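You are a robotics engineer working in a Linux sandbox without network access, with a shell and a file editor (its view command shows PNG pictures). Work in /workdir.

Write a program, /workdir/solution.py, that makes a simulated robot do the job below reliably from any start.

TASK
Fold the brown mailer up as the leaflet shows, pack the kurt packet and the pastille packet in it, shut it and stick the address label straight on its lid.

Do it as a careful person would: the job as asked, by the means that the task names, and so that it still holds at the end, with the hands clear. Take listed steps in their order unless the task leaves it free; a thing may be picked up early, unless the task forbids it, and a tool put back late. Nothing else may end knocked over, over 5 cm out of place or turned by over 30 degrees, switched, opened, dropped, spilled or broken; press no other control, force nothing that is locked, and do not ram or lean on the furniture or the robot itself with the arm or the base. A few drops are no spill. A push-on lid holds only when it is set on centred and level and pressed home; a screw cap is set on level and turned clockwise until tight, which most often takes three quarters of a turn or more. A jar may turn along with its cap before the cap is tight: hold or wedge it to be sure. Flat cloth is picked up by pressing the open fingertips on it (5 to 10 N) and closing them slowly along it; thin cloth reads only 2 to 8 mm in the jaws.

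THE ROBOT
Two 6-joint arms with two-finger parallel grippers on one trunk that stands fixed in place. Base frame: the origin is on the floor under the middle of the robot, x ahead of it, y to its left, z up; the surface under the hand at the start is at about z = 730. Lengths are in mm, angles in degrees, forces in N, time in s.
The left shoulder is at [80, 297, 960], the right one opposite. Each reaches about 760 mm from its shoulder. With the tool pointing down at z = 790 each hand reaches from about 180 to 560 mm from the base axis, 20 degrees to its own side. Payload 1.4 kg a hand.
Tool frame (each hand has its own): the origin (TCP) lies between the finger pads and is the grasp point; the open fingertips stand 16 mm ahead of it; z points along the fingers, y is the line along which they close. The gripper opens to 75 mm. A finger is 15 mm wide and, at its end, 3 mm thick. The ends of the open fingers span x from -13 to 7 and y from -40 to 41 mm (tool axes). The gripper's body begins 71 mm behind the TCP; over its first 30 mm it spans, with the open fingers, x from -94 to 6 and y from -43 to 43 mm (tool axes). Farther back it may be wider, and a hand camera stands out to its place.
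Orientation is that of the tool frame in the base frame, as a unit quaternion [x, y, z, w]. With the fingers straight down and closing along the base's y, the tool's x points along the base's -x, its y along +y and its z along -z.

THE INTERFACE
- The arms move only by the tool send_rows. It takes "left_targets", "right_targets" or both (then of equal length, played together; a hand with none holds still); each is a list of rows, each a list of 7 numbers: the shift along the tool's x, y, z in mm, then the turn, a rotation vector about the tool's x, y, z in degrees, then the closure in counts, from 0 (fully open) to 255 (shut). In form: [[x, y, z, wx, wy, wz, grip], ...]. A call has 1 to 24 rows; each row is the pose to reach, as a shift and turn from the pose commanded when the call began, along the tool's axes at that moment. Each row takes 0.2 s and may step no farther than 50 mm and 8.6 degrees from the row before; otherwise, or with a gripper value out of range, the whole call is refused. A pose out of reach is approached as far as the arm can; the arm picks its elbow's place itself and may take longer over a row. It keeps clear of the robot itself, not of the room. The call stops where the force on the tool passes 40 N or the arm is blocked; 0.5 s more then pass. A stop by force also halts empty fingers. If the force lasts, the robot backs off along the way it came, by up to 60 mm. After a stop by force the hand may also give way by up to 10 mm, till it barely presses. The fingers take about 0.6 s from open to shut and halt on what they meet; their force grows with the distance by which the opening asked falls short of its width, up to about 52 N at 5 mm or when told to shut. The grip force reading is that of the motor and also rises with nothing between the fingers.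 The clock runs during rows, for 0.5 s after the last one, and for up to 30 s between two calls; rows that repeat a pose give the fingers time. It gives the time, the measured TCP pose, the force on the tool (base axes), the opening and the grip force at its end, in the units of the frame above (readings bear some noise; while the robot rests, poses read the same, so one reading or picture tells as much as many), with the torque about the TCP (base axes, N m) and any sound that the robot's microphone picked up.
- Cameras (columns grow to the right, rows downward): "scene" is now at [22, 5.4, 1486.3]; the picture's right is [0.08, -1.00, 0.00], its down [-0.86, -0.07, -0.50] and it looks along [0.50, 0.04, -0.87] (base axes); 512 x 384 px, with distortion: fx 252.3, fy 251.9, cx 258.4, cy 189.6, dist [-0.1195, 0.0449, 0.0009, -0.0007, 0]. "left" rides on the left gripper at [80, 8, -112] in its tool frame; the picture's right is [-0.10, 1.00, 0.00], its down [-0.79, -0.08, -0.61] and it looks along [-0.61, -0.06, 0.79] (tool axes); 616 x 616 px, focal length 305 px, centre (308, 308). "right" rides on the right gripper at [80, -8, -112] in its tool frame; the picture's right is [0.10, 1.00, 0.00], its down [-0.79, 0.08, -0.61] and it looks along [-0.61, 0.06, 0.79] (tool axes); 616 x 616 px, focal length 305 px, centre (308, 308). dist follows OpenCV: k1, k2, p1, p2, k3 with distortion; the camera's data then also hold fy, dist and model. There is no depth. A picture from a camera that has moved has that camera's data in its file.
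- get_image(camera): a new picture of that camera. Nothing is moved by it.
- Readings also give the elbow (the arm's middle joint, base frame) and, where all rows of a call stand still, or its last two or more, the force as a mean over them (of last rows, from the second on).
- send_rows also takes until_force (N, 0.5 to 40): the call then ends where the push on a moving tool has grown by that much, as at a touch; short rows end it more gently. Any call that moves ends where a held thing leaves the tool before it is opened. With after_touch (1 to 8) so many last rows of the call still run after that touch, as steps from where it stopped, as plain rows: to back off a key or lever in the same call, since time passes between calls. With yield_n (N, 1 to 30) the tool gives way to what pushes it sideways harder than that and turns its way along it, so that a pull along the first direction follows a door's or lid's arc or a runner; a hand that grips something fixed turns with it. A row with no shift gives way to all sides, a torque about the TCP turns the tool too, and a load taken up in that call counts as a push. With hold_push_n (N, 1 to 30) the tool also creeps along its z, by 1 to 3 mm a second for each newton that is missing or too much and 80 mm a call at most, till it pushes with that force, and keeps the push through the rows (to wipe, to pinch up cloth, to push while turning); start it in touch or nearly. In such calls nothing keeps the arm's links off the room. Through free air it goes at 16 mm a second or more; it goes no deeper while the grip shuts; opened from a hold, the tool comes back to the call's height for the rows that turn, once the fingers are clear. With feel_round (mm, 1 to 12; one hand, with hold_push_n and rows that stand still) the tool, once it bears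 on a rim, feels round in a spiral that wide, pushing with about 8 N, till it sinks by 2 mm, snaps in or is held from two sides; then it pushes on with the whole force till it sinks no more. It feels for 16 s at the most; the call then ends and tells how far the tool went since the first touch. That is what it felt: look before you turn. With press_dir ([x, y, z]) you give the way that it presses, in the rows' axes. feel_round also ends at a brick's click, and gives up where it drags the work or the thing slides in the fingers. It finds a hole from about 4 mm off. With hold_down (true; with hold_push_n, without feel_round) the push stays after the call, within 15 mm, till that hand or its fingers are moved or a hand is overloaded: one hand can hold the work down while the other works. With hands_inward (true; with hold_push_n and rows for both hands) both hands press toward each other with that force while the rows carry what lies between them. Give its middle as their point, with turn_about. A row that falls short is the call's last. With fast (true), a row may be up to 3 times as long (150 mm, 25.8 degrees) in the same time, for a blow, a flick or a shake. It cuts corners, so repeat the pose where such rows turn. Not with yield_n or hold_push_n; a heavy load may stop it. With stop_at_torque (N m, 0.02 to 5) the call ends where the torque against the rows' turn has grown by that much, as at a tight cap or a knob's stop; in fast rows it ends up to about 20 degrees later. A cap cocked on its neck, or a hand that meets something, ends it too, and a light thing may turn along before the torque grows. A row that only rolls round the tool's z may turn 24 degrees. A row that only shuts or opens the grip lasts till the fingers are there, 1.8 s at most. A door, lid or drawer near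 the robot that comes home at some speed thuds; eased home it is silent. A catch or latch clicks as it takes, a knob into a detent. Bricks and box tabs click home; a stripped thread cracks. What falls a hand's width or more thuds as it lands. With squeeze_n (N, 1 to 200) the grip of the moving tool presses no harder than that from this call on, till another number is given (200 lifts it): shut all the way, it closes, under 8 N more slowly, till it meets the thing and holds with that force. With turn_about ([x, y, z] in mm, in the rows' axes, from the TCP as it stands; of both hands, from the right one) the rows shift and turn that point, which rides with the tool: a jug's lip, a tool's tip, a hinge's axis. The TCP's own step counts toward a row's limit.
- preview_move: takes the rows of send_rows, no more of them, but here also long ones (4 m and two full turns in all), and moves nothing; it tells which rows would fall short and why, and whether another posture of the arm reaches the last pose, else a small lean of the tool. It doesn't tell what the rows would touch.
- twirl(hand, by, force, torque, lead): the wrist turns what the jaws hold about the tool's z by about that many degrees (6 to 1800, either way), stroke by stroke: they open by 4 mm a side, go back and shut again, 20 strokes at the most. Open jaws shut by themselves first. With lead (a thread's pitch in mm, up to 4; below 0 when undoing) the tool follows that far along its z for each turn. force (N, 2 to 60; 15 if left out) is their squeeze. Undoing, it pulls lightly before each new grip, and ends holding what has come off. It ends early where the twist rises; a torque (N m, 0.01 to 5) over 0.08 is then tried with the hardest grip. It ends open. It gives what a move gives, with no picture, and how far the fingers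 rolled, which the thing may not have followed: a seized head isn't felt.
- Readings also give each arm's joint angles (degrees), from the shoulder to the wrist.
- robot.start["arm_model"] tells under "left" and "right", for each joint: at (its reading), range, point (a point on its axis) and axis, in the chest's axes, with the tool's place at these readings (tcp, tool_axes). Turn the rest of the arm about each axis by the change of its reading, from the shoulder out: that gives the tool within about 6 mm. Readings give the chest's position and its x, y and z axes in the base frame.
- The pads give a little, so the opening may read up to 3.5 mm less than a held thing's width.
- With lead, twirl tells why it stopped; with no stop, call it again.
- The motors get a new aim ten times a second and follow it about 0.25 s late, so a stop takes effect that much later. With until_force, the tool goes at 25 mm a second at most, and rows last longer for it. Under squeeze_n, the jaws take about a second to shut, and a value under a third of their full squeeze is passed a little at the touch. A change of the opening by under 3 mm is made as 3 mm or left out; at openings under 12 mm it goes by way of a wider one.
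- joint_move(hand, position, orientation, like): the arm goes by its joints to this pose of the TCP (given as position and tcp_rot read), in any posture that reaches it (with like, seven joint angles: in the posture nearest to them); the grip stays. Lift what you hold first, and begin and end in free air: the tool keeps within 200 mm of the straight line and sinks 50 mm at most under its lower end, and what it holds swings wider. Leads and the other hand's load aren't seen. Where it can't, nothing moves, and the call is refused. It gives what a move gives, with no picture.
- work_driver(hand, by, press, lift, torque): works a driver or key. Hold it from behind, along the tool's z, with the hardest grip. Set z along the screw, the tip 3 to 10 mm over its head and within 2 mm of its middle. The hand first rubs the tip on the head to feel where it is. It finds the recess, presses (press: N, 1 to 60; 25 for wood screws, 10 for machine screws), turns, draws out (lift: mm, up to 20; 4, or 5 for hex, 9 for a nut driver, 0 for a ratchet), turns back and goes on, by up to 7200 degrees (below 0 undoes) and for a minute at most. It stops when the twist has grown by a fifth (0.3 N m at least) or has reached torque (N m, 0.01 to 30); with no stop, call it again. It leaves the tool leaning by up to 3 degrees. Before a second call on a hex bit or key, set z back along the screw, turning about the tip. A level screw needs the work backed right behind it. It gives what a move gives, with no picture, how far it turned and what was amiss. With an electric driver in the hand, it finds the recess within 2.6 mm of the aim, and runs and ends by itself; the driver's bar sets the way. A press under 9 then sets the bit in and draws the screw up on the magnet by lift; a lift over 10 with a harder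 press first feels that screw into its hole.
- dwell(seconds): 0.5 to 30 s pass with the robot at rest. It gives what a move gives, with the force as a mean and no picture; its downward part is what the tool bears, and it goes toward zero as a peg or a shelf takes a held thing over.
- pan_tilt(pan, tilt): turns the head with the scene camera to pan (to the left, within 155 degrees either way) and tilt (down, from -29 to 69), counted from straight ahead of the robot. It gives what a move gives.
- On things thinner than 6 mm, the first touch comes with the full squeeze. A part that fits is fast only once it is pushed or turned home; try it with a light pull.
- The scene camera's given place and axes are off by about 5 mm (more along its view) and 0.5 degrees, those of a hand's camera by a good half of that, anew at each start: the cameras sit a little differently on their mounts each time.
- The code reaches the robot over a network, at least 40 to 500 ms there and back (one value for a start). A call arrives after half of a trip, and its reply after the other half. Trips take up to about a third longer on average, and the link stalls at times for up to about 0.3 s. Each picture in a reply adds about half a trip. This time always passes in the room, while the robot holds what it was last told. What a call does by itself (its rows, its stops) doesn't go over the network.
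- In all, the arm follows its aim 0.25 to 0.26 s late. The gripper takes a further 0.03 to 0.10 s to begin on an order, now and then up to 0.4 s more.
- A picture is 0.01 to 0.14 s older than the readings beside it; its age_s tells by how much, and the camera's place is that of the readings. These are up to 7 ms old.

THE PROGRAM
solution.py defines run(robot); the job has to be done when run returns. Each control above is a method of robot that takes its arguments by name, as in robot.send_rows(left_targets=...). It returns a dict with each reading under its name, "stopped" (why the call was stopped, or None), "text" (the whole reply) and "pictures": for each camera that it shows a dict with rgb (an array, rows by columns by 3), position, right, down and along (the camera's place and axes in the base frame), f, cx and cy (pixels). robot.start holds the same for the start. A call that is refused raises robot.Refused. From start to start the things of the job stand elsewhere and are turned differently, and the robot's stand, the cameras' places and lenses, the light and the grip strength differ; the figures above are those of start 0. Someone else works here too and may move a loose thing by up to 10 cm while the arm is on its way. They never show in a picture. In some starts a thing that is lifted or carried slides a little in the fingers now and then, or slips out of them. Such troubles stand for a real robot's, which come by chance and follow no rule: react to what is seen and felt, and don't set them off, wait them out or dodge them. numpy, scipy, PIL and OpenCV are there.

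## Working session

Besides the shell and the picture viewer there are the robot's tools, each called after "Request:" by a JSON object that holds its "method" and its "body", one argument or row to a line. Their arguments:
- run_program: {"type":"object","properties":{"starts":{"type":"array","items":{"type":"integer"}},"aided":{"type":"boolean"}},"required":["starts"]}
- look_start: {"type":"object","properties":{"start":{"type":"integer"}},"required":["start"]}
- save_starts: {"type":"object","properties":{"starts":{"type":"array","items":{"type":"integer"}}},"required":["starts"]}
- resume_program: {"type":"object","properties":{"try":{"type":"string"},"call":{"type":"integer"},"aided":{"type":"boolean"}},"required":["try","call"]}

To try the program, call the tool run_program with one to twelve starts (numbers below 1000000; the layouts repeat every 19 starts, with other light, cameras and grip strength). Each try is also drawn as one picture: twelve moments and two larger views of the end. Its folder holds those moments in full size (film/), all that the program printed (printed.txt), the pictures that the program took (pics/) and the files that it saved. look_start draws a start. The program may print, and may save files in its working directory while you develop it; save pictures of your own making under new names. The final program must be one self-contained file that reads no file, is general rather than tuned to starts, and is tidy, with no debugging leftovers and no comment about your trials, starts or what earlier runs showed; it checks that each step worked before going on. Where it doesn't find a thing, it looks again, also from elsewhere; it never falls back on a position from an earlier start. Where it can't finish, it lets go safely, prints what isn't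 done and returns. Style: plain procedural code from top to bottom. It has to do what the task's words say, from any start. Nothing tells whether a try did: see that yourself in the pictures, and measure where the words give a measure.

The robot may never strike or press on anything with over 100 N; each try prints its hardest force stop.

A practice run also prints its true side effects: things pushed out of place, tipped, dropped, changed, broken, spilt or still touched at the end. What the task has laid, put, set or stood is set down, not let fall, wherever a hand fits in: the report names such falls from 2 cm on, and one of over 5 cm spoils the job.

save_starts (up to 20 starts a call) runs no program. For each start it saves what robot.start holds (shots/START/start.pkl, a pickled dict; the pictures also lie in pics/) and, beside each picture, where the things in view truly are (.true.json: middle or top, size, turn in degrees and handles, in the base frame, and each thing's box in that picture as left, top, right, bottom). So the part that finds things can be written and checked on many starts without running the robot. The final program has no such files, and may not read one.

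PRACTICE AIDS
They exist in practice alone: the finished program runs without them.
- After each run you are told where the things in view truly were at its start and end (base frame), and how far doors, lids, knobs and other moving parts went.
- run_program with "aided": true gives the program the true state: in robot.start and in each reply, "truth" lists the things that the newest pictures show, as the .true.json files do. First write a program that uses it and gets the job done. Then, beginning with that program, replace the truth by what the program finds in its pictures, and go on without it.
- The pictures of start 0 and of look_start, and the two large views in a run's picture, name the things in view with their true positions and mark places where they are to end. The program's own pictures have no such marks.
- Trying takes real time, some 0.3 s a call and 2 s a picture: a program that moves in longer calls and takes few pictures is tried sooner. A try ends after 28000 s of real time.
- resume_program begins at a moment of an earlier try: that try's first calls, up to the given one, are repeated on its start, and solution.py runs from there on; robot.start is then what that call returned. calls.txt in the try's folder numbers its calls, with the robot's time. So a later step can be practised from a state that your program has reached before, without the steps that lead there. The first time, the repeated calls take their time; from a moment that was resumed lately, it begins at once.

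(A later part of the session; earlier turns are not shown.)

```bash
cd /workdir; ls; wc -l src/*.py exp.py; cat exp.py; ls runs/046_start24 runs/046_start24/film
```

```text
__pycache__
ck
exp.py
exp_steps.py
exp_sweep.py
exp_trial.py
geo.py
kin.py
lg.sh
lib0.py
lib1.py
mk.sh
mont.py
pics
plot.py
runs
shots
solution.py
src
start0
v
vis.py
  395 src/a_arm.py
   84 src/b_model.py
  149 src/c_see.py
  136 src/d_calib.py
  108 src/dev.py
   96 src/e_things.py
  240 src/f_drag.py
  336 src/g_fold.py
   30 exp.py
 1574 total
P4={'x':4,'y':4,'yaw':2}
def chk(spread,**least):
    move({h:stay(h,hold=1) for h in SIDE});look({**P4,**spread});t=true_box()
    for n,v in least.items():
        if t[n.replace('_',' ')]<v: raise GiveUp('truth says '+n)
def s_stand(): stand_lid_up();chk({'back':12,'lid':6,'tuck':3},back=28)
def s_back(): raise_back();chk({'back':12,'lid':4,'tuck':2},back=40)
def s_front(): raise_front();chk({'front':12,'back':4,'lid':4},front=50)
MOVED={'x':12,'y':12,'yaw':6,'front':3,'back':5}
def s_carry(): carry_round();chk(MOVED)
def s_shift(): slide_to('right',S.place_for['left']);S.box.update(front=70,lid=0);chk(MOVED)
def ears(h): fold_ears(h);S.box.update(front=59,back=36);chk({})
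def side(h):
    raise_side(h)
    chk({'x':8,'y':8},**{h+'_inner':25})
def s_roll(h): S.only='^[FB]|'+h[0].upper();roll_over(h);chk({h+' outer':10,h+' top':10})
STEPS=[('ready',get_ready),('lift',lift_lid_end),('front',s_front),('stand',s_stand),('back',s_back),('carry',s_carry),('earsR',lambda:ears('right')),('sideR',lambda:side('right')),
 ('shift',s_shift),('earsL',lambda:ears('left')),('sideL',lambda:side('left')),('hold',lambda:hold_back('right')),('rollL',lambda:s_roll('left'))]
TRACE={'lift':2,'front':3,'stand':3,'back':3,'earsR':12,'hold':6,'rollL':2}
STOP={41:'lift',56:'back'}
def work():
    for k,(name,f) in enumerate(STEPS):
        if k<getattr(S,'stage',0): continue
        S.trace=TRACE.get(name,99 if k else 0)
        f();S.stage=k+1;checkpoint(name)
        if STOP.get(start_no())==name: return
def run(robot):
    begin(robot);restore(robot)
    try: work()
    except GiveUp as e: say('GAVE UP',e)
runs/046_start24:
calls.txt
film
film.png
log.txt
look13.jpg
look13.pkl
pics
printed.txt
solution.py

runs/046_start24/film:
00_150s.png
01_160s.png
02_178s.png
03_189s.png
04_199s.png
05_210s.png
06_236s.png
07_249s.png
08_263s.png
09_277s.png
10_298s.png
11_298s.png
```

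```bash
cd /workdir; cat src/g_fold.py
```

```text
# ---------------------------------------------------------------- creasing

NUDGED = {'x': 5, 'y': 5, 'yaw': 2.5}


def pin(p, R, load=10):
    """Holds the mailer down with shut fingertips."""
    p = touching(p, R)
    return [way(p + 10 * UP, R), way(p + 3 * UP, R), way(p, R, -load / 2 * UP), way(p, R, -load * UP, hold=1)]


def unpin(h, rise=15):
    at_rest = stay(h, force=(0, 0, 0))
    return [stay(h, force=S.arm[h].force / 2), at_rest, way(at_rest.p + 12 * UP, at_rest.R), way(at_rest.p + rise * UP, at_rest.R, step=45)]


def outward(name):
    return along(*PANELS[name].out)


def finger(R, out, opening):
    """The inner corner of the end of the finger on that side."""
    return vec(4.5, np.sign(R[:, 1] @ out) * opening / 2, 16)


def swung(name, edge, angle, reach=1.0, under=0.0):
    """A point of a panel, a share of the way from its crease to the given edge, with the panel at this angle."""
    panel, edge = PANELS[name], vec(*edge, CARD / 2)
    p = edge - panel.out * ((edge - panel.crease) @ panel.out) * (1 - reach) - under * UP
    return on_panel(name, p, **{name: angle})


def pry_tuck(x, press):
    """Raises the tuck's edge by friction till it stays off the table, then gets under it and breaks the back crease."""
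    out, held, holding = outward('tuck'), at(0, 20, CARD), slanted(outward('front'), 35, 12)
    R, start = slanted(out, 12), at(x, 308, 0.5)
    fly({'left': route('left', start + 7 * out + 22 * UP, R, opening=45, point=finger(R, out, 45), over=TABLE + 100),
         'right': route('right', held + 24 * UP, holding, opening=0, over=TABLE + 100)})
    against = pin(held, holding, 12)
    move({'left': [way(start + 7 * out + z * UP, R) for z in (10, 4)] + [way(start + 7 * out, R, -3 * UP, hold=1)], 'right': against})
    floor = np.clip(where('left')[2] - start[2], -5, 5) * UP
    acting = [way(start + floor + gap * out, R, -press * UP - push * out) for gap, push in ((3, 3), (0, 5.5), (0, 7), (0, 8), (0, 8))]

    def edge(lid):
        return on_panel('tuck', (x, 308, 1), back=min(lid, 9), lid=lid, tuck=min(lid / 4, 4)) + floor

    for a in (0, 0.3, 1, 2, 4, 6.5, 9, 13, 17, 21, 24, 24):
        radial = unit(edge(a) - on_panel('lid', (x, 127, 1), back=min(a, 9)))
        acting.append(way(edge(a), R, -8 * radial + min(1.3, a / 6) * np.cross(along(1, 0, 0), radial)))
    acting += [way(edge(18), R, -4 * radial), way(edge(12), R, -1 * radial), way(edge(7) + 8 * out, R), way(edge(6) + 30 * out, R)]
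    move({'left': acting, 'right': [way(against[-1].p, holding, -12 * UP + max(0, -w.force @ out - 2.5) * out) for w in acting]})
    R = slanted(out, 45, 10)
    ways = [way(at(0, 335, 35), R, opening=75, point=finger(R, out, 75), swing=8), way(at(0, 325, 14), R), way(at(0, 318, 7), R, hold=1),
            way(at(0, 285, 7), R, step=12)]
    for a in (8, 14, 20, 27, 34, 41, 48, 48, 36, 24, 14):
        ways.append(way(on_panel('tuck', (0, 283, 0), back=a, lid=8, tuck=0), R, 1.2 * UP * (a > 14)))
    move({'left': ways + [way(ways[-1].p + 50 * out, R), way(ways[-1].p + 50 * out + 30 * UP, R, opening=0, point=TIP)]})
    move({'right': unpin('right', 60), 'left': stay('left')})


def lift_lid_end():
    for x, press in ((0, 1.8), (-25, 2.6), (25, 1.3), (0, 2.2), (-25, 3.2), (25, 1.8)):
        pry_tuck(x, press)
        S.box.update(back=10, lid=3)
        look({**NUDGED, 'back': 10, 'lid': 5, 'tuck': 3})
        if on_panel('tuck', (0, 308, 0))[2] > TABLE + 28:
            return
        S.box.update(back=0, lid=0, tuck=0)
    raise GiveUp('the lid could not be lifted off the table')


def set_angle(most):
    """Where a crease comes to rest after it has been bent so far."""
    return 0.6 * min(most, 133) - 4


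def beside(h, name, edge, backward):
    """The route that lays an open finger next to a flat panel's edge."""
    out = outward(name)
    R, p = slanted(out, 45, backward), swung(name, edge, 0) + 14 * out + (5.5 + backward / 6) * UP
    return route(h, p + 20 * UP, R, opening=75, point=finger(R, out, 75), over=TABLE + 100) + [way(p + 6 * UP, R), way(p, R)]


def slip_under(h, name, far=34):
    now = stay(h)
    move({h: way(now.p - far * outward(name), now.R, step=12, hold=1)})


def felt_angle(h, name):
    """The angle round a panel's crease at which the fingertip stands."""
    panel = PANELS[name]
    p = apply(inverse(frames(S.box)[panel.parent]), where(h)) - panel.crease
    return np.degrees(np.arctan2(p[2], p @ panel.out))


def sweep(h, name, edge, end, force, opening):
    """Bends over a panel whose edge lies on the open finger; the crease takes the most force till it has broken."""
    out, R = outward(name), stay(h).R

    def at_angle(a, push):
        return way(swung(name, edge, a, 0.82, 1.5), R, frames({**S.box, name: a})[name][:3, 2] * push)

    ways = [way(stay(h).p, R, force / 4 * (UP - out), opening=w, point=finger(R, out, w)) for w in np.linspace(S.arm[h].opening, opening, 4)[1:]]
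    ways += [at_angle(a, force * share) for a, share in ((22, 0.6), (30, 0.8), (40, 1), (50, 1))]
    for extra in (1, 1.3, 1.6):
        move({h: ways + [at_angle(55, force * extra)] * 2})
        ways = [];say('  felt',name,felt_angle(h, name).round())
        if felt_angle(h, name) > 60:
            break
    ways = [at_angle(a, force * np.interp(a, (90, 135), (0.65, 1.25))) for a in np.r_[np.linspace(70, end, int(end / 12) - 3), end, end, end]]
    ways += [at_angle(a, force * share) for a, share in zip(np.linspace(end, set_angle(end) - 14, 6)[1:], (0.4, 0.1, 0, 0, 0))]
    move({h: ways + [way(ways[-1].p + 30 * (out + UP), R), way(ways[-1].p + 30 * out + 70 * UP, R)]})
    S.box[name] = set_angle(end)


def raise_front():
    """Tips the blank by pressing its lid down, gets a finger under the front wall and bends it over."""
    R, edge = slanted(outward('back'), 35, 12), (30, -126.3)
    fly({'left': route('left', on_panel('lid', (0, 215, 30)), R, opening=0, over=TABLE + 130), 'right': beside('right', 'front', edge, 10)})
    move({'left': [way(at(0, 215, 25), R, step=15)] + pin(at(0, 215, CARD), R, 4)})
    slip_under('right', 'front')
    move({'left': unpin('left', 25) + [way(at(0, 205, 90), R, step=20), way(at(30, 8, 60), R, step=45), way(at(30, 8, 25), R)]
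          + pin(at(30, 8, CARD), R, 14)})
    sweep('right', 'front', edge, 140, 7, 26)
    move({'left': unpin('left', 90)})


def stand_lid_up():
    """Pinches the tuck and swings lid and back wall up together, keeping them taut."""
    out, start = outward('back'), dict(S.box)
    held, holding = at(0, 10, CARD), slanted(-out, 22, 12)

    def on_tuck(back, y=274.0, push=0.0, pull=0.0, **more):
        left = np.interp(back, (start['back'], 60), (1, 0))
        bends = {'back': back, 'lid': start['lid'] * left - 4 * (1 - left), 'tuck': start['tuck'] * left}
        T = frames({**S.box, **bends})['tuck']
        R = slanted(out, min(66, 90 - sum(bends.values())), np.interp(S.box['y'], (-10, 90), (20, 42)))
        return way(apply(T, (-5, y, CARD / 2)), R, push * T[:3, 2] + pull * T[:3, 1], swing=8.3, step=45, **more)

    first = on_tuck(start['back'], 335)
    fly({'left': route('left', first.p, first.R, opening=60, over=TABLE + 150),
         'right': route('right', held + 24 * UP, holding, opening=0, over=TABLE + 100)})
    ways = [on_tuck(start['back'], 305), on_tuck(start['back'], hold=1), on_tuck(start['back'], opening=0, hold=3)]
    move({'left': ways, 'right': pin(held, holding, 14)})
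    ways = [on_tuck(a, push=1.8, pull=np.interp(a, (45, 70), (3.5, 0))) for a in np.r_[start['back'] + 2, np.arange(start['back'] + 6, 98, 7), 98]]
    ways += [on_tuck(a) for a in (90, 78, 66, 56)]
    move({'left': ways + [on_tuck(52, opening=60, hold=2), on_tuck(52, 310), on_tuck(52, 345)]})
    move({'right': unpin('right', 60)})
    S.box.update(back=45, lid=0, tuck=0)


def raise_back():
    """Bends the back wall far over with shut fingertips, so that it stays well up."""
    out, start = outward('back'), S.box['back']
    backward = np.interp(S.box['y'], (-10, 90), (20, 36))
    R, held, holding = slanted(out, 63, backward), at(0, -18, CARD), slanted(-out, 18, 12)

    def behind(back, push=0.0):
        T = frames({**S.box, 'back': back})['back']
        return way(apply(T, (0, 114, -4)), slanted(out, np.interp(back, (55, 90), (63, 52)), backward), push * T[:3, 2], step=45)

    fly({'left': [way(at(0, 320, 170), stay('left').R, opening=0, step=45), way(at(0, 300, 70), R, step=45, swing=14), way(at(0, 220, 30), R, step=45)],
         'right': route('right', held + 24 * UP, holding, opening=0)})
    ways = [way(at(0, 180, 20), R), way(at(0, 150, 16), R), way(at(0, 130, 16), R), way(at(0, 113, 18), R)]
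    ways += [behind(a, np.interp(a, (start, 110, 126), (1, 4.2, 7.5))) for a in np.r_[np.linspace(start + 4, 126, 9), 126, 126]]
    ways += [behind(a, push) for a, push in ((112, 3), (95, 1), (75, 0), (55, 0))]
    against = pin(held, holding, 14)
    against += [way(against[-1].p, holding, against[-1].force + max(0, -w.force @ out - 3) * out) for w in ways[4:]]
    move({'left': ways + [way(at(0, 170, 60), R), way(at(0, 290, 150), R, step=45)], 'right': against})
    move({'right': unpin('right', 90)})
    S.box.update(back=55, lid=0)


def ready(h):
    """The route to a place beside the mailer from which the hand's camera sees it."""
    return route(h, at(200 * ACROSS[h], -30, 150), slanted(outward(h + ' outer'), 20, 5), over=TABLE + 130)


def front_grip(h, place=None):
    """Where a hand pinches the upright front wall with the mailer at this place."""
    box = {**S.box, **dict(zip(PLACE, place_of(S.box) if place is None else place)), 'front': 85}
    return apply(frames(box)['front'], (35 * ACROSS[h], -104, CARD / 2)), rz(box['yaw'] + 90 - 90 * SIDE[h]) @ ry(-23) @ DOWN


def take_front(h, others):
    p, R = front_grip(h)
    start = p + 10 * outward('front')
    fly({h: route(h, start + 45 * UP, R, opening=60, over=TABLE + 135), **others})
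    move({h: [way(start + 15 * UP, R), way(start, R, hold=1), way(p, R, opening=0, hold=3)]})


def leave_front(h, p):
    R, aside = front_grip(h)[1], p + 6 * outward('front')
    return [way(p, R), way(aside, R, opening=50, hold=2), way(aside + 55 * UP, R)]


def slide_to(h, goal):
    """Takes the mailer by its front wall and slides it to another place."""
    take_front(h, {OTHER[h]: ready(OTHER[h])} if abs(wrap(goal[2] - S.box['yaw'])) < 30 else {})
    path = best_path(outline(S.box), place_of(S.box), goal)
    length = max(abs(path[-1, 2] - path[0, 2]) / 6, np.linalg.norm(path[-1, :2] - path[0, :2]) / 20)
    places = [[np.interp(t, np.linspace(0, 1, len(path)), c) for c in path.T] for t in eased(length, 1)]
    move({h: [way(*front_grip(h, place), step=45, swing=8.3) for place in places + places[-1:]]})
    S.box.update(zip(PLACE, goal))
    move({h: leave_front(h, front_grip(h)[0])})
    fly({h: ready(h) for h in SIDE})


def carry_round():
    """Turns the mailer so that its sides point to the two arms."""
    R = front_grip('left')[1]
    fly({'right': rest('right'), 'left': [way(at(0, 290, 150), stay('left').R), way(at(-20, 280, 255), R, step=45, swing=14),
                                          way(at(-35, 170, 255), R, step=60), way(at(-35, -40, 130), R, step=70)]})
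    slide_to('left', S.place_for['right'])


def pushing(p, R, way_on):
    """Where the shut fingertips are when their end touches p on its way in this direction."""
    return p + 5.5 * R[:, 0] - way_on * (abs(way_on @ R) @ (8, 3, 0))


def ear_ways(h, wall):
    """Ways for shut fingertips that get behind an ear and bend it far in; its wall gives as it is pushed."""
    name, out, back = '%s %s ear' % (h, wall), outward(h + ' outer'), wall == 'back'
    ways, end = [], 137 if name == 'left front ear' else 168
    for a, push in ((-30, 0), (-18, 0), (0, 0.3), (12, 1.2), *((a, 2) for a in range(24, 61, 12)), *((a, 1.5) for a in range(72, end, 13)),
                    (end, 2.2), (end, 2.2), (end - 22, 0.5), (end - 47, 0), (end - 72, 0), (end - 95, 0)):
        R = slanted(out, np.interp(a, (20, 90), (45, 30)), np.interp(a, (20, 110), (5, 15) if back else (14, 8)))
        T = frames({**S.box, name: a, wall: S.box[wall] + 8 * push * cos(a)})[name]
        p = apply(T, (ACROSS[h] * 144, 93 if back else -93, 0))
        ways.append(way(pushing(p, R, T[:3, 2]), R, push * T[:3, 2]))
    return ways


def across(h, x, z, y=-10):
    """A point so far out toward this hand's side, and so high."""
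    return at(ACROSS[h] * x, y, z)


def fold_ears(h):
    """Bends in the two ears of a side while the other hand holds the base down."""
    other, out = OTHER[h], outward(h + ' outer')
    held, holding = across(h, 15, CARD), slanted(-out, 25, 12)
    for wall in ('front', 'back'):
        ways = ear_ways(h, wall)
        routes = {h: route(h, ways[0].p + 45 * out + 25 * UP, ways[0].R, opening=0, over=TABLE + 120)}
        if wall == 'front':
            routes[other] = route(other, held + 24 * UP, holding, opening=0, over=TABLE + 120)
        fly(routes)
        ways = {h: [way(ways[0].p + 20 * out + 5 * UP, ways[0].R)] + ways + [way(ways[-1].p + 60 * UP + 15 * out, ways[-1].R)]}
        move({**ways, other: pin(held, holding, 14)} if wall == 'front' else ways)
        S.box['%s %s ear' % (h, wall)] = 70 if (h, wall) == ('left', 'front') else 86
    move({other: unpin(other, 100)})


def raise_side(h):
    """Lifts the mailer to pinch a side flap's inner wall, creases that against the table, then swings the outer wall up by it."""
    other, outer, inner, out = OTHER[h], h + ' outer', h + ' inner', outward(h + ' outer')

    def on_inner(wall, bend, x=204.0, **more):
        p = on_panel(inner, (ACROSS[h] * x, -10, CARD / 2), **{outer: wall, inner: bend})
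        return way(p, slanted(out, 90 - wall - bend, 28), **{'point': TIP, 'swing': 8.3, **more})

    take_front(other, {h: beside(h, inner, (ACROSS[h] * 229.3, -10), 28)})
    p, R = front_grip(other)
    move({other: way(p + 42 * UP + 8 * outward('back'), R, step=15)})
    slip_under(h, inner, 30)
    under, goal = stay(h), on_inner(0, 45)
    ways = [way(under.p + share * (goal.p - under.p), under.R, -3 * share * UP, opening=w, point=finger(under.R, out, w))
            for share, w in ((0, 75), (0.15, 75), (0.3, 55), (0.5, 35), (0.75, 15), (1, 0), (1, 0), (1, 0))]
    ways += [on_inner(0, bend, force=-6 * UP) for bend in (45, 53, 61, 69, 77, 85, 93, 101, 104, 104, 104)]
    ways += [on_inner(0, bend, force=-press * UP) for bend, press in ((96, 5), (88, 4), (80, 3), (72, 2), (64, 1), (57, 1))]
    move({h: ways, other: way(p, R, -2 * UP, step=20)})
    move({other: leave_front(other, p)})
    held, holding = across(h, 10, CARD), slanted(-out, 33, 12)
    fly({other: route(other, held + 24 * UP, holding, opening=0, over=TABLE + 110)})
    move({other: pin(held, holding, 14)})
    ways = [on_inner(a, min(57, 105 - a), force=min(3.2, 1 + a / 8) * (cos(a) * UP - sin(a) * out)) for a in (*range(2, 75, 9), 77, 77)]
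    ways += [on_inner(a, bend) for a, bend in ((66, 36), (54, 45), (42, 52))]
    move({h: ways + [on_inner(42, 52, opening=40, hold=2), on_inner(42, 52, 245), on_inner(42, 52, 265)]})
    S.box.update({outer: 38, inner: 48})
    if h == 'left':
        nudge_front(h)
    move({other: unpin(other, 110)})


def nudge_front(h):
    """Pushes the front wall upright, after which it springs back less far."""
    R, inward = slanted(outward(h + ' outer'), 10, 15), outward('back')
    start = across(h, 55, 50, -115)
    fly({h: route(h, start, R, opening=0, over=TABLE + 130)})
    move({h: [way(across(h, 55, 50, -80), R, 1.5 * inward, step=15, hold=1), way(start + 15 * UP, R), way(start + 85 * UP, R, step=45)]})
    S.box['front'] = 70


def hold_back(h):
    """Pinches a back ear lightly and bears down on it so that the back wall stands upright."""
    name, start, out = h + ' back ear', S.box['back'], outward(h + ' outer')

    def on_ear(back, press=0.0, above=0.0, **more):
        share = np.interp(back, (start, 90), (0, 1))
        p = on_panel(name, (ACROSS[h] * 146, 96, CARD / 2), **{'back': back, name: 88})
        to_crease = unit(np.cross(out, np.cross(at(0, 64, 0) - p, out)))
        return way(p + above * UP, slanted(out, -2, 6 + 46 * share), press * (0.8 * (1 - share) * (to_crease + UP) - UP), **more)

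    first = on_ear(start, above=50)
    fly({h: route(h, first.p, first.R, opening=36, over=TABLE + 120)})
    move({h: [on_ear(start, above=15), on_ear(start, hold=1), on_ear(start, opening=0, hold=4)]}, squeeze_n=10)
    move({h: [on_ear(start, 4)] + [on_ear(a, 8) for a in np.linspace(start, 92, 8)] + [on_ear(92, 10, hold=1)]})
    move({h: stay(h, hold=1)}, squeeze_n=200)
    S.box.update({'back': 87, name: 90})


def roll_over(h):
    """Pushes a side wall upright with one finger, then closes its inner wall round the ears with the other."""
    other, outer, top, inner, out = OTHER[h], h + ' outer', h + ' top', h + ' inner', outward(h + ' outer')

    def straddle(wall, bend, inward, down, clear=0.0):
        T = frames({**S.box, outer: wall, top: max(0, bend - 110), inner: min(bend, 110)})
        outside, inside = apply(T[outer], (ACROSS[h] * 147, -10, 0)), apply(T[inner], (ACROSS[h] * 209, -10, -clear))
        span = inside - outside
        R = slanted(out, np.clip(np.degrees(np.arctan2(span[2], -span @ out)), 0, 56), 22)
        closing = R[:, 1] * np.sign(-R[:, 1] @ out)
        opening = span @ closing if wall > 80 else 56
        return way(inside - closing * opening / 2, R, -inward * out - down * UP, opening=opening, point=TIP, swing=8.3)

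    wall, bend = S.box[outer], S.box[inner] + S.box[top]
    ways = [straddle(*k) for k in ((wall, bend, 0, 0, 14), (wall, bend, 0.2, 0), (52, 56, 0.9, 0.3), (64, 62, 1.1, 0.8), (75, 64, 1.3, 1), (85, 62, 2.2, 0.9),
                                   (93, 58, 2.9, 0.9), (96, 60, 3.2, 1.1), (95, 70, 2.6, 1.7), (93, 82, 1.9, 2.5), (91, 94, 1.5, 3.2),
                                   (89, 106, 1.4, 3.4), (88, 118, 1.4, 3.3), (88, 130, 1.5, 3), (88, 142, 1.7, 2.6), (89, 154, 2, 2),
                                   (90, 166, 2, 2), (90, 178, 2, 2))]
    fly({h: route(h, ways[0].p + 15 * out + 10 * UP, ways[0].R, opening=56, over=TABLE + 150)})
    ways += [way(ways[-1].p, ways[-1].R, -3 * UP, opening=0, hold=2)]
    move({h: ways, other: [stay(other, force=S.arm[other].force - 0.8 * (w.force @ out) * out) for w in ways]})
```

```bash
cd /workdir; cat src/a_arm.py src/b_model.py
```

```text
"""Folds the brown mailer, packs the two packets, shuts it and sticks the label on its lid."""
from types import SimpleNamespace

import cv2
import numpy as np
from scipy.ndimage import map_coordinates
from scipy.optimize import least_squares
from scipy.spatial import cKDTree
from scipy.spatial.transform import Rotation as Rot

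S = SimpleNamespace()  # what the program knows of the robot and the room
TABLE = 730.0
UP = np.array([0.0, 0.0, 1.0])


class GiveUp(Exception):
    """A step could not be done."""


class Stopped(GiveUp):
    """The robot ended a move by itself."""


# ---------------------------------------------------------------- geometry

def vec(*v):
    return np.array(v, float)


def unit(v):
    return np.asarray(v, float) / np.linalg.norm(v)


def sin(a):
    return np.sin(np.radians(a))


def cos(a):
    return np.cos(np.radians(a))


def wrap(a, period=360.0):
    return (a + period / 2) % period - period / 2


def rx(a):
    c, s = cos(a), sin(a)
    return np.array([[1, 0, 0], [0, c, -s], [0, s, c]])


def ry(a):
    c, s = cos(a), sin(a)
    return np.array([[c, 0, s], [0, 1, 0], [-s, 0, c]])


def rz(a):
    c, s = cos(a), sin(a)
    return np.array([[c, -s, 0], [s, c, 0], [0, 0, 1]])


def turn(rotvec):
    return Rot.from_rotvec(np.array(rotvec, float), degrees=True).as_matrix()


def turn_of(R):
    return Rot.from_matrix(R).as_rotvec(degrees=True)


def pose(p, R):
    T = np.eye(4)
    T[:3, :3], T[:3, 3] = R, p
    return T


def inverse(T):
    return pose(-T[:3, :3].T @ T[:3, 3], T[:3, :3].T)


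def apply(T, P):
    return np.asarray(P, float) @ T[:3, :3].T + T[:3, 3]


def nudge(x, pivot=(0, 0, 0)):
    """A small turn x[:3] about the pivot, then a shift x[3:]."""
    R = turn(x[:3])
    return pose(pivot - R @ pivot + x[3:6], R)


def tool(z, y):
    """The tool's axes with the fingers along z, closing as nearly along y as can be."""
    z = unit(z)
    y = unit(y - z * (z @ y))
    return np.column_stack([np.cross(y, z), y, z])


def robust_fit(residuals, x, scales, plain):
    """Gauss-Newton steps that discount misses beyond each scale in turn, but for the last few, plain, ones."""
    for scale in scales:
        r = residuals(x)
        J = np.column_stack([(residuals(x + d) - r) / 0.01 for d in 0.01 * np.eye(len(x))])
        step = np.zeros(len(x))
        for _ in range(6):
            weight = 1 / (1 + ((r + J @ step) / scale) ** 2)
            weight[len(r) - plain:] = 1
            step = -np.linalg.solve((J.T * weight) @ J + 1e-9 * np.eye(len(x)), (J.T * weight) @ r)
        x = x + step
    return x


DOWN = tool([0, 0, -1], [0, 1, 0])


# ---------------------------------------------------------------- the arms

SIDE = {'left': 1.0, 'right': -1.0}
OTHER = {'left': 'right', 'right': 'left'}
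Q_LOW, Q_HIGH = vec(-148, -88, 22, -88, 2, -118), vec(173, 118, 175, 88, 178, 118)
UPPER_ARM, FOREARM, ELBOW_SET, WRIST = 264.0, 245.0, 60.0, 74.0
HAND = vec(44.2, 0, 166.4)
PLAY = vec(0.35, 1.28, 1.02, 0.95, 0.95, 0.85)  # degrees by which friction holds a joint back
SAG = vec(0, 0.17, 0.22, 0, 0.15, 0)
STIFFNESS = vec(80, 80, 80, 10, 10, 10)  # N m per radian
FLEX = vec(0.08, 0.08, 0.08, 0.02, 0.02, 0.02)  # the gears give by this much more, unseen by the readings
DROOP = 0.00056  # degrees for each kg mm
TIP = vec(4.5, 0, 16)


def shoulder(h):
    return vec(60, 300 * SIDE[h], 960)


def chain(h, q):
    """The tool's pose as the robot reckons it, and a point on and the direction of each axis."""
    s = SIDE[h]
    R1 = rz(-s * q[0])
    R2 = R1 @ ry(q[1])
    R3 = R2 @ ry(q[2])
    R4 = R3 @ ry(q[3])
    R5 = R4 @ rx(-s * (q[4] - 90))
    R6 = R5 @ rz(-s * q[5])
    P = np.cumsum([shoulder(h), R1[:, 0] * 20, R2[:, 2] * UPPER_ARM, R3 @ [-ELBOW_SET, 0, FOREARM],
                   R4[:, 2] * WRIST, np.zeros(3)], axis=0)
    axes = np.array([-s * UP, R1[:, 1], R1[:, 1], R1[:, 1], -s * R4[:, 0], -s * R5[:, 2]])
    return pose(P[5] + R6 @ HAND, R6), P, axes


def plain_joints(h, T):
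    """The joint angles that give this pose by the robot's own reckoning."""
    s, R = SIDE[h], T[:3, :3]
    w = T[:3, 3] - R @ HAND - shoulder(h)
    heading = np.degrees(np.arctan2(w[1], w[0]))
    M = rz(-heading) @ R
    side = -np.degrees(np.arcsin(np.clip(M[1, 2], -1, 1)))
    pitch = np.degrees(np.arctan2(M[0, 2], M[2, 2])) % 360
    N = (ry(pitch) @ rx(side)).T @ M
    roll = np.degrees(np.arctan2(N[1, 0], N[0, 0]))
    r, z = np.hypot(w[0], w[1]) - 20 - WRIST * sin(pitch), w[2] - WRIST * cos(pitch)
    fore = np.hypot(FOREARM, ELBOW_SET)
    bend = np.arccos(np.clip((r * r + z * z - UPPER_ARM ** 2 - fore ** 2) / (2 * UPPER_ARM * fore), -1, 1))
    q2 = np.degrees(np.arctan2(r, z) - np.arctan2(fore * np.sin(bend), UPPER_ARM + fore * np.cos(bend)))
    q3 = np.degrees(bend + np.arctan2(ELBOW_SET, FOREARM))
    return vec(-s * heading, q2, q3, pitch - q2 - q3, 90 - s * side, -s * roll)


def droop(q):
    """Degrees by which the arm's own weight bends its gears."""
    elbow = UPPER_ARM * sin(q[1])
    wrist = FOREARM * sin(q[1] + q[2]) - ELBOW_SET * cos(q[1] + q[2])
    beyond = 2.1 * wrist + 145 * sin(q[1] + q[2] + q[3])
    return DROOP * vec(0, 3.3 * elbow + beyond, beyond, 0, 0, 0)


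def tool_pose(h, q, err=None):
    """Where the tool truly is at these readings; err holds the joints' and the mount's errors."""
    err = S.err[h] if err is None else err
    return nudge(err[6:12], shoulder(h)) @ chain(h, q + droop(q) + err[:6])[0]


def joints_for(h, p, R, point=TIP):
    """The readings at which that point of the tool truly is at p, with the axes R."""
    err = S.err[h]
    q = plain_joints(h, inverse(nudge(err[6:12], shoulder(h))) @ pose(p - R @ point, R)) - err[:6]
    return q - droop(q - droop(q))


def joint_margin(q):
    return min((q - Q_LOW).min(), (Q_HIGH - q).min())


def joints(h):
    return np.delete(np.array(S.last[h + '_joint angles'], float), 2)


def give(h, arm):
    """Degrees by which each motor has to lead so that the tool bears the wanted force."""
    T, P, axes = chain(h, arm.aim + S.err[h][:6])
    return np.degrees(np.cross(axes, apply(T, arm.point) - P) @ arm.force / 1000 / STIFFNESS)


def true_joints(h):
    return joints(h) - FLEX * give(h, S.arm[h])


def where(h, point=None):
    return apply(tool_pose(h, true_joints(h)), S.arm[h].point if point is None else point)


def width(h):
    return S.last[h + '_gripper_width']


def counts(opening):
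    return int(np.clip(round(255 * (1 - opening / 75)), 0, 255))


def balls(h, q, opening):
    """Balls (x, y, z, radius) that stand for the fingers (the first six), the hand and the forearm."""
    T, P, _ = chain(h, q + droop(q) + S.err[h][:6])
    y = opening / 2
    hand = [(x, s * (y + dy), z, r) for x, dy, z, r in ((4, 1, 13, 3), (-5, 3, -8, 11), (-16, 4, -35, 18)) for s in (1, -1)]
    hand += [(x, 25 * s, -82, 21) for x in (-15, -73) for s in (1, -1)]
    hand += [(-44, 0, -115, 35), (-44, 0, -165, 35), (20, 0, -118, 14), (50, 0, -118, 14), (80, 0, -116, 24)]
    hand = np.array(hand, float)
    arm = [P[4], P[3]] + [P[2] + (P[3] - P[2]) * t for t in (0, 0.25, 0.5, 0.75)]
    middles = apply(nudge(S.err[h][6:12], shoulder(h)), np.vstack([apply(T, hand[:, :3]), arm]))
    return np.column_stack([middles, np.r_[hand[:, 3], [38] * len(arm)]])


def gap_to_block(B, low, high):
    return (np.linalg.norm(np.maximum(np.maximum(low - B[:, :3], B[:, :3] - high), 0), axis=1) - B[:, 3]).min()


def gap_to_stand(h, B):
    column = gap_to_block(B[:-5], shoulder(h) - (0, 0, 100), shoulder(h) + (0, 0, 40)) - 55
    return min(column, gap_to_block(B, vec(-300, -400, 805), vec(168, 400, 897)))


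def gap_between(A, B):
    return (np.linalg.norm(A[:, None, :3] - B[None, :, :3], axis=2) - A[:, None, 3] - B[None, :, 3]).min()


def room(h, p, R, opening=0.0, point=TIP, others=None):
    """Millimetres to spare in this pose: to the joints' ends, the robot's stand, the table, other balls."""
    q = joints_for(h, p, R, point)
    B = balls(h, q, opening)
    spare = [4 * (joint_margin(q) - 3), gap_to_stand(h, B) - 20, 2 * ((B[6:, 2] - B[6:, 3]).min() - TABLE - 8)]
    low = B[B[:, 2] - B[:, 3] < TABLE + 82]
    spare += list(on_map(S.clear, low) - low[:, 3])
    return min(spare if others is None else spare + [gap_between(B, others) - 15])


def lean(heading, angle, roll=0.0):
    """A tool whose top leans by angle toward heading; at roll 0 the camera is on that side too."""
    return rz(heading + 180) @ ry(-angle) @ rz(roll) @ DOWN


def take_readings_as_aim(h):
    arm = S.arm[h]
    arm.aim, arm.lead, arm.trim, arm.force = joints(h), np.zeros(6), np.zeros(6), np.zeros(3)
    arm.sent = chain(h, arm.aim)[0]


def way(p, R, force=(0, 0, 0), opening=None, point=None, step=30.0, swing=6.0, hold=0):
    """A place for a point of the tool, the force to bear there, and mm and degrees a row."""
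    return SimpleNamespace(p=np.array(p, float), R=R, force=np.array(force, float), opening=opening,
                           point=point, step=step, swing=swing, hold=hold)


def plan_rows(h, ways):
    """Aims that lead the soft joints by their friction and by the give under the force."""
    arm, rows = SimpleNamespace(**vars(S.arm[h])), []
    for w in ways:
        arm.point = arm.point if w.point is None else np.array(w.point, float)
        arm.opening = arm.opening if w.opening is None else w.opening
        T = tool_pose(h, arm.aim)
        p0, R0, force0 = apply(T, arm.point), T[:3, :3], arm.force
        swing = turn_of(R0.T @ w.R)
        n = max(1, int(np.ceil(max(np.linalg.norm(w.p - p0) / w.step, np.linalg.norm(swing) / w.swing) - 1e-3)))
        for t in np.minimum(np.arange(1, n + w.hold + 1) / n, 1):
            q = joints_for(h, p0 + (w.p - p0) * t, R0 @ turn(swing * t), arm.point)
            if joint_margin(q) < 0:
                say('beyond reach', h, w.p, q)
            arm.lead = np.clip(arm.lead + 6 * (q - arm.aim), -PLAY, PLAY)
            arm.aim, arm.force = q, force0 + (w.force - force0) * t
            arm.sent = chain(h, np.clip(q + arm.lead + arm.trim - SAG + (1 + FLEX) * give(h, arm), Q_LOW, Q_HIGH))[0]
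            rows.append(SimpleNamespace(**vars(arm)))
    return rows


def go(ways, **options):
    """Moves the hands named in ways together; False if the robot stopped on the way."""
    plans = {h: plan_rows(h, w if isinstance(w, list) else [w]) for h, w in ways.items()}
    longest = 3 if options.get('fast') else 1
    rows = [{h: S.arm[h] for h in plans}]
    for i in range(max(map(len, plans.values()))):
        before, after = rows[-1], {h: plan[min(i, len(plan) - 1)] for h, plan in plans.items()}
        steps = {h: inverse(before[h].sent) @ after[h].sent for h in plans}
        parts = max(max(np.linalg.norm(D[:3, 3]) / 49, np.linalg.norm(turn_of(D[:3, :3])) / 8.4) for D in steps.values())
        parts = max(1, int(np.ceil(parts / longest)))
        for t in np.arange(1, parts + 1) / parts:
            rows.append({h: SimpleNamespace(**vars(after[h])) for h in plans})
            for h, D in steps.items():
                rows[-1][h].sent = before[h].sent @ pose(D[:3, 3] * t, turn(turn_of(D[:3, :3]) * t))
    for i in range(1, len(rows), 24):
        part, targets = rows[i:i + 24], {}
        for h in plans:
            steps = [inverse(S.arm[h].sent) @ row[h].sent for row in part]
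            targets[h + '_targets'] = [D[:3, 3].tolist() + turn_of(D[:3, :3]).tolist() + [counts(row[h].opening)]
                                       for D, row in zip(steps, part)]
        heard(S.robot.send_rows(**targets, **options))
        S.arm.update(part[-1])
        if S.last['stopped']:
            for h in plans:
                take_readings_as_aim(h)
                S.unsure.add(h)
            return False
    return True


def stay(h, **changes):
    """A way that keeps the hand's present aim."""
    arm = S.arm[h]
    T = tool_pose(h, arm.aim)
    return way(apply(T, arm.point), T[:3, :3], **{'force': arm.force, **changes})


def route(h, p, R, opening=None, point=TIP, over=0.0):
    """Long rows through free air: up to the height over, across with each joint turning the short way, down to p."""
    T = tool_pose(h, S.arm[h].aim)
    start, end = (np.r_[v[:2], max(v[2], over)] for v in (apply(T, point), np.array(p, float)))
    q0, q1 = joints_for(h, start, T[:3, :3], point), joints_for(h, end, R, point)
    swing = np.linalg.norm(turn_of(T[:3, :3].T @ R))
    n = 1 + int(np.ceil(max(np.linalg.norm(end - start) / 70, abs(q1 - q0).max() / 15, swing / 14)))
    ways = [way(start, T[:3, :3], point=point, step=45)] if over > apply(T, point)[2] + 1 else []
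    for t in np.interp(np.arange(1, n + 1), [0, 1, n - 1, n], [0, 0.5, n - 1.5, n - 1]) / (n - 1) if n > 2 else (0.5, 1):
        ways.append(way(start + (end - start) * t, tool_pose(h, q0 + (q1 - q0) * t)[:3, :3], opening=opening, point=point,
                        step=120, swing=22))
    return ways + [way(p, R, step=35)]


def fly(routes):
    """Takes hands along routes; one of two waits for the other where they would come too close."""
    if len(routes) == 2:
        bodies = {h: [balls(h, arm.aim, arm.opening) for arm in [S.arm[h]] + plan_rows(h, routes[h])] for h in SIDE}

        def gap(choice):
            late, wait = choice
            A, B = bodies[late][:1] * wait + bodies[late], bodies[OTHER[late]]
            return min(30, *(gap_between(A[min(i, len(A) - 1)], B[min(i, len(B) - 1)]) for i in range(1, max(len(A), len(B))))) - wait / 2

        late, wait = max(((h, wait) for wait in (0, 2, 4, 7, 11) for h in SIDE), key=gap)
        routes = {**routes, late: [stay(late)] * wait + routes[late]}
    if not go(routes, fast=True):
        raise Stopped('an arm met something on its way')


def settle(*hands, within=1.2):
    """Corrects each joint by its reading till hands that touch nothing are at their aims."""
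    for _ in range(3):
        off = [h for h in hands if np.linalg.norm(where(h) - stay(h).p) > within]
        for h in off:
            arm = S.arm[h]
            miss = arm.aim - joints(h)
            miss[abs(miss) < 0.14] = 0
            short = miss * arm.lead > 0.95 * abs(miss) * PLAY
            arm.trim = arm.trim + np.clip(miss, -1, 1) * short
            arm.lead = np.where(miss == 0, arm.lead, np.sign(miss) * PLAY)
        if off:
            go({h: stay(h, hold=1) for h in off})


def anchor(h):
    """After a stop, makes the robot's commanded pose known again; the hand must be in free air."""
    arm = S.arm[h]
    T = chain(h, arm.aim)[0]
    heard(S.robot.joint_move(hand=h, position=T[:3, 3].tolist(), orientation=Rot.from_matrix(T[:3, :3]).as_quat().tolist(),
                             like=np.insert(arm.aim, 2, 0).tolist()))
    arm.sent, arm.lead, arm.trim = T, np.zeros(6), np.zeros(6)
    S.unsure.discard(h)


def heard(reply):
    S.last = reply
    note(reply)


def begin(robot):
    S.robot, S.last, S.unsure = robot, robot.start, set()
    S.err = {'left': np.zeros(18), 'right': np.zeros(18), 'scene': np.zeros(6)}
    S.mount = {h: inverse(pose(S.last[h + '_position'], Rot.from_quat(S.last[h + '_tcp_rot']).as_matrix()))
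               @ given_pose(S.last['pictures'][h]) for h in SIDE if 'pictures' in S.last and h in S.last['pictures']}
    S.arm = {h: SimpleNamespace(point=TIP, opening=75.0) for h in SIDE}
    for h in SIDE:
        take_readings_as_aim(h)


# ---------------------------------------------------------------- the mailer's shape
# Its own axes: x to its right, y from the front wall to the lid, origin under the base's middle.

def arc(x, y, radius, start, end, n):
    return [(x + radius * cos(a), y + radius * sin(a)) for a in np.linspace(start, end, n)]


def blank_panels():
    """For each panel: its parent, a point of its crease, the way it points and its outline when flat."""
    panels = {
        'base': (None, (0, 0), (0, 0), [(-98, -64), (98, -64), (98, 64), (-98, 64)]),
        'front': ('base', (0, -64), (0, -1),
                  [(-95, -64), (-95, -126.3)] + arc(0, -126.3, 11, 180, 0, 5) + [(95, -126.3), (95, -64)]),
        'back': ('base', (0, 64), (0, 1), [(-95, 64), (95, 64), (95, 127), (-95, 127)]),
        'lid': ('back', (0, 127), (0, 1), [(-87, 127), (87, 127), (87, 251.6), (-87, 251.6)]),
        'tuck': ('lid', (0, 251.6), (0, 1),
                 [(-83.3, 251.6), (83.3, 251.6)] + arc(61.3, 286, 22, 0, 90, 4) + arc(-61.3, 286, 22, 90, 180, 4))}
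    ear = [(95, 66.5), (152, 67.5), (155.3, 70.5), (155.3, 109), (132, 122.5), (95, 125)]
    wing = [(87, 129), (97, 131), (105, 134.5), (113, 140), (122, 149), (131, 163), (141.3, 181), (141.3, 225.5), (87, 245)]
    inner = [(168.2, -61), (229.3, -58.5), (229.3, -44), (231.5, -43), (231.5, -24.5), (229.3, -23.5)]
    inner += [(x, -y) for x, y in reversed(inner)]
    for side, s in ACROSS.items():
        for name, parent, crease, outline in (
                ('front ear', 'front', 95, [(x, -y) for x, y in ear]), ('back ear', 'back', 95, ear),
                ('wing', 'lid', 87, wing),
                ('outer', 'base', 98.2, [(98.2, -65.3), (161.2, -65.3), (161.2, 65.3), (98.2, 65.3)]),
                ('top', side + ' outer', 161.2, [(161.2, -61.5), (168.2, -61.5), (168.2, 61.5), (161.2, 61.5)]),
                ('inner', side + ' top', 168.2, inner)):
            panels[side + ' ' + name] = (parent, (s * crease, 0), (s, 0), [(s * x, y) for x, y in outline])
    return {name: SimpleNamespace(parent=parent, crease=vec(*crease, CARD / 2), out=vec(*out, 0), outline=np.array(outline, float))
            for name, (parent, crease, out, outline) in panels.items()}


ACROSS = {'left': -1.0, 'right': 1.0}
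CARD = 3.0
PANELS = blank_panels()
PLACE = ('x', 'y', 'yaw')


def frames(box):
    """For each panel, the pose that takes its flat points to where they are in the room."""
    poses = {'base': pose([box['x'], box['y'], TABLE], rz(box['yaw']))}
    for name, panel in PANELS.items():
        if panel.parent:
            R = ry(-panel.out[0] * box[name]) if panel.out[0] else rx(panel.out[1] * box[name])
            poses[name] = poses[panel.parent] @ pose(panel.crease - R @ panel.crease, R)
    return poses


def on_panel(name, p, **angles):
    return apply(frames({**S.box, **angles})[name], p)


def at(x, y, z):
    return on_panel('base', (x, y, z))


def along(x, y, z):
    return rz(S.box['yaw']) @ vec(x, y, z)


def outline_points():
    """Points along each panel's outline: the panel's number, the point, the outline's direction."""
    rows = []
    for k, panel in enumerate(PANELS.values()):
        for a, b in zip(panel.outline, np.roll(panel.outline, -1, 0)):
            length = np.linalg.norm(b - a)
            if length > 6:
                rows += [(k, *(a + (b - a) * t / length), *((b - a) / length))
                         for t in np.linspace(3, length - 3, max(1, int(length / 5)))]
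    rows = np.array(rows)
    return rows[:, 0].astype(int), np.insert(rows[:, 1:3], 2, 0, axis=1), np.insert(rows[:, 3:5], 2, 0, axis=1)


EDGE_PANEL, EDGE_POINT, EDGE_WAY = outline_points()
SLABS = [np.array([np.insert(p.outline, 2, z, axis=1) for z in (0, CARD)]) for p in PANELS.values()]


def placed(box, panel, P):
    """Flat points, each with its panel's number, taken to the room."""
    T = np.array(list(frames(box).values()))[panel]
    return np.einsum('nij,nj->ni', T[:, :3, :3], P) + T[:, :3, 3]
```

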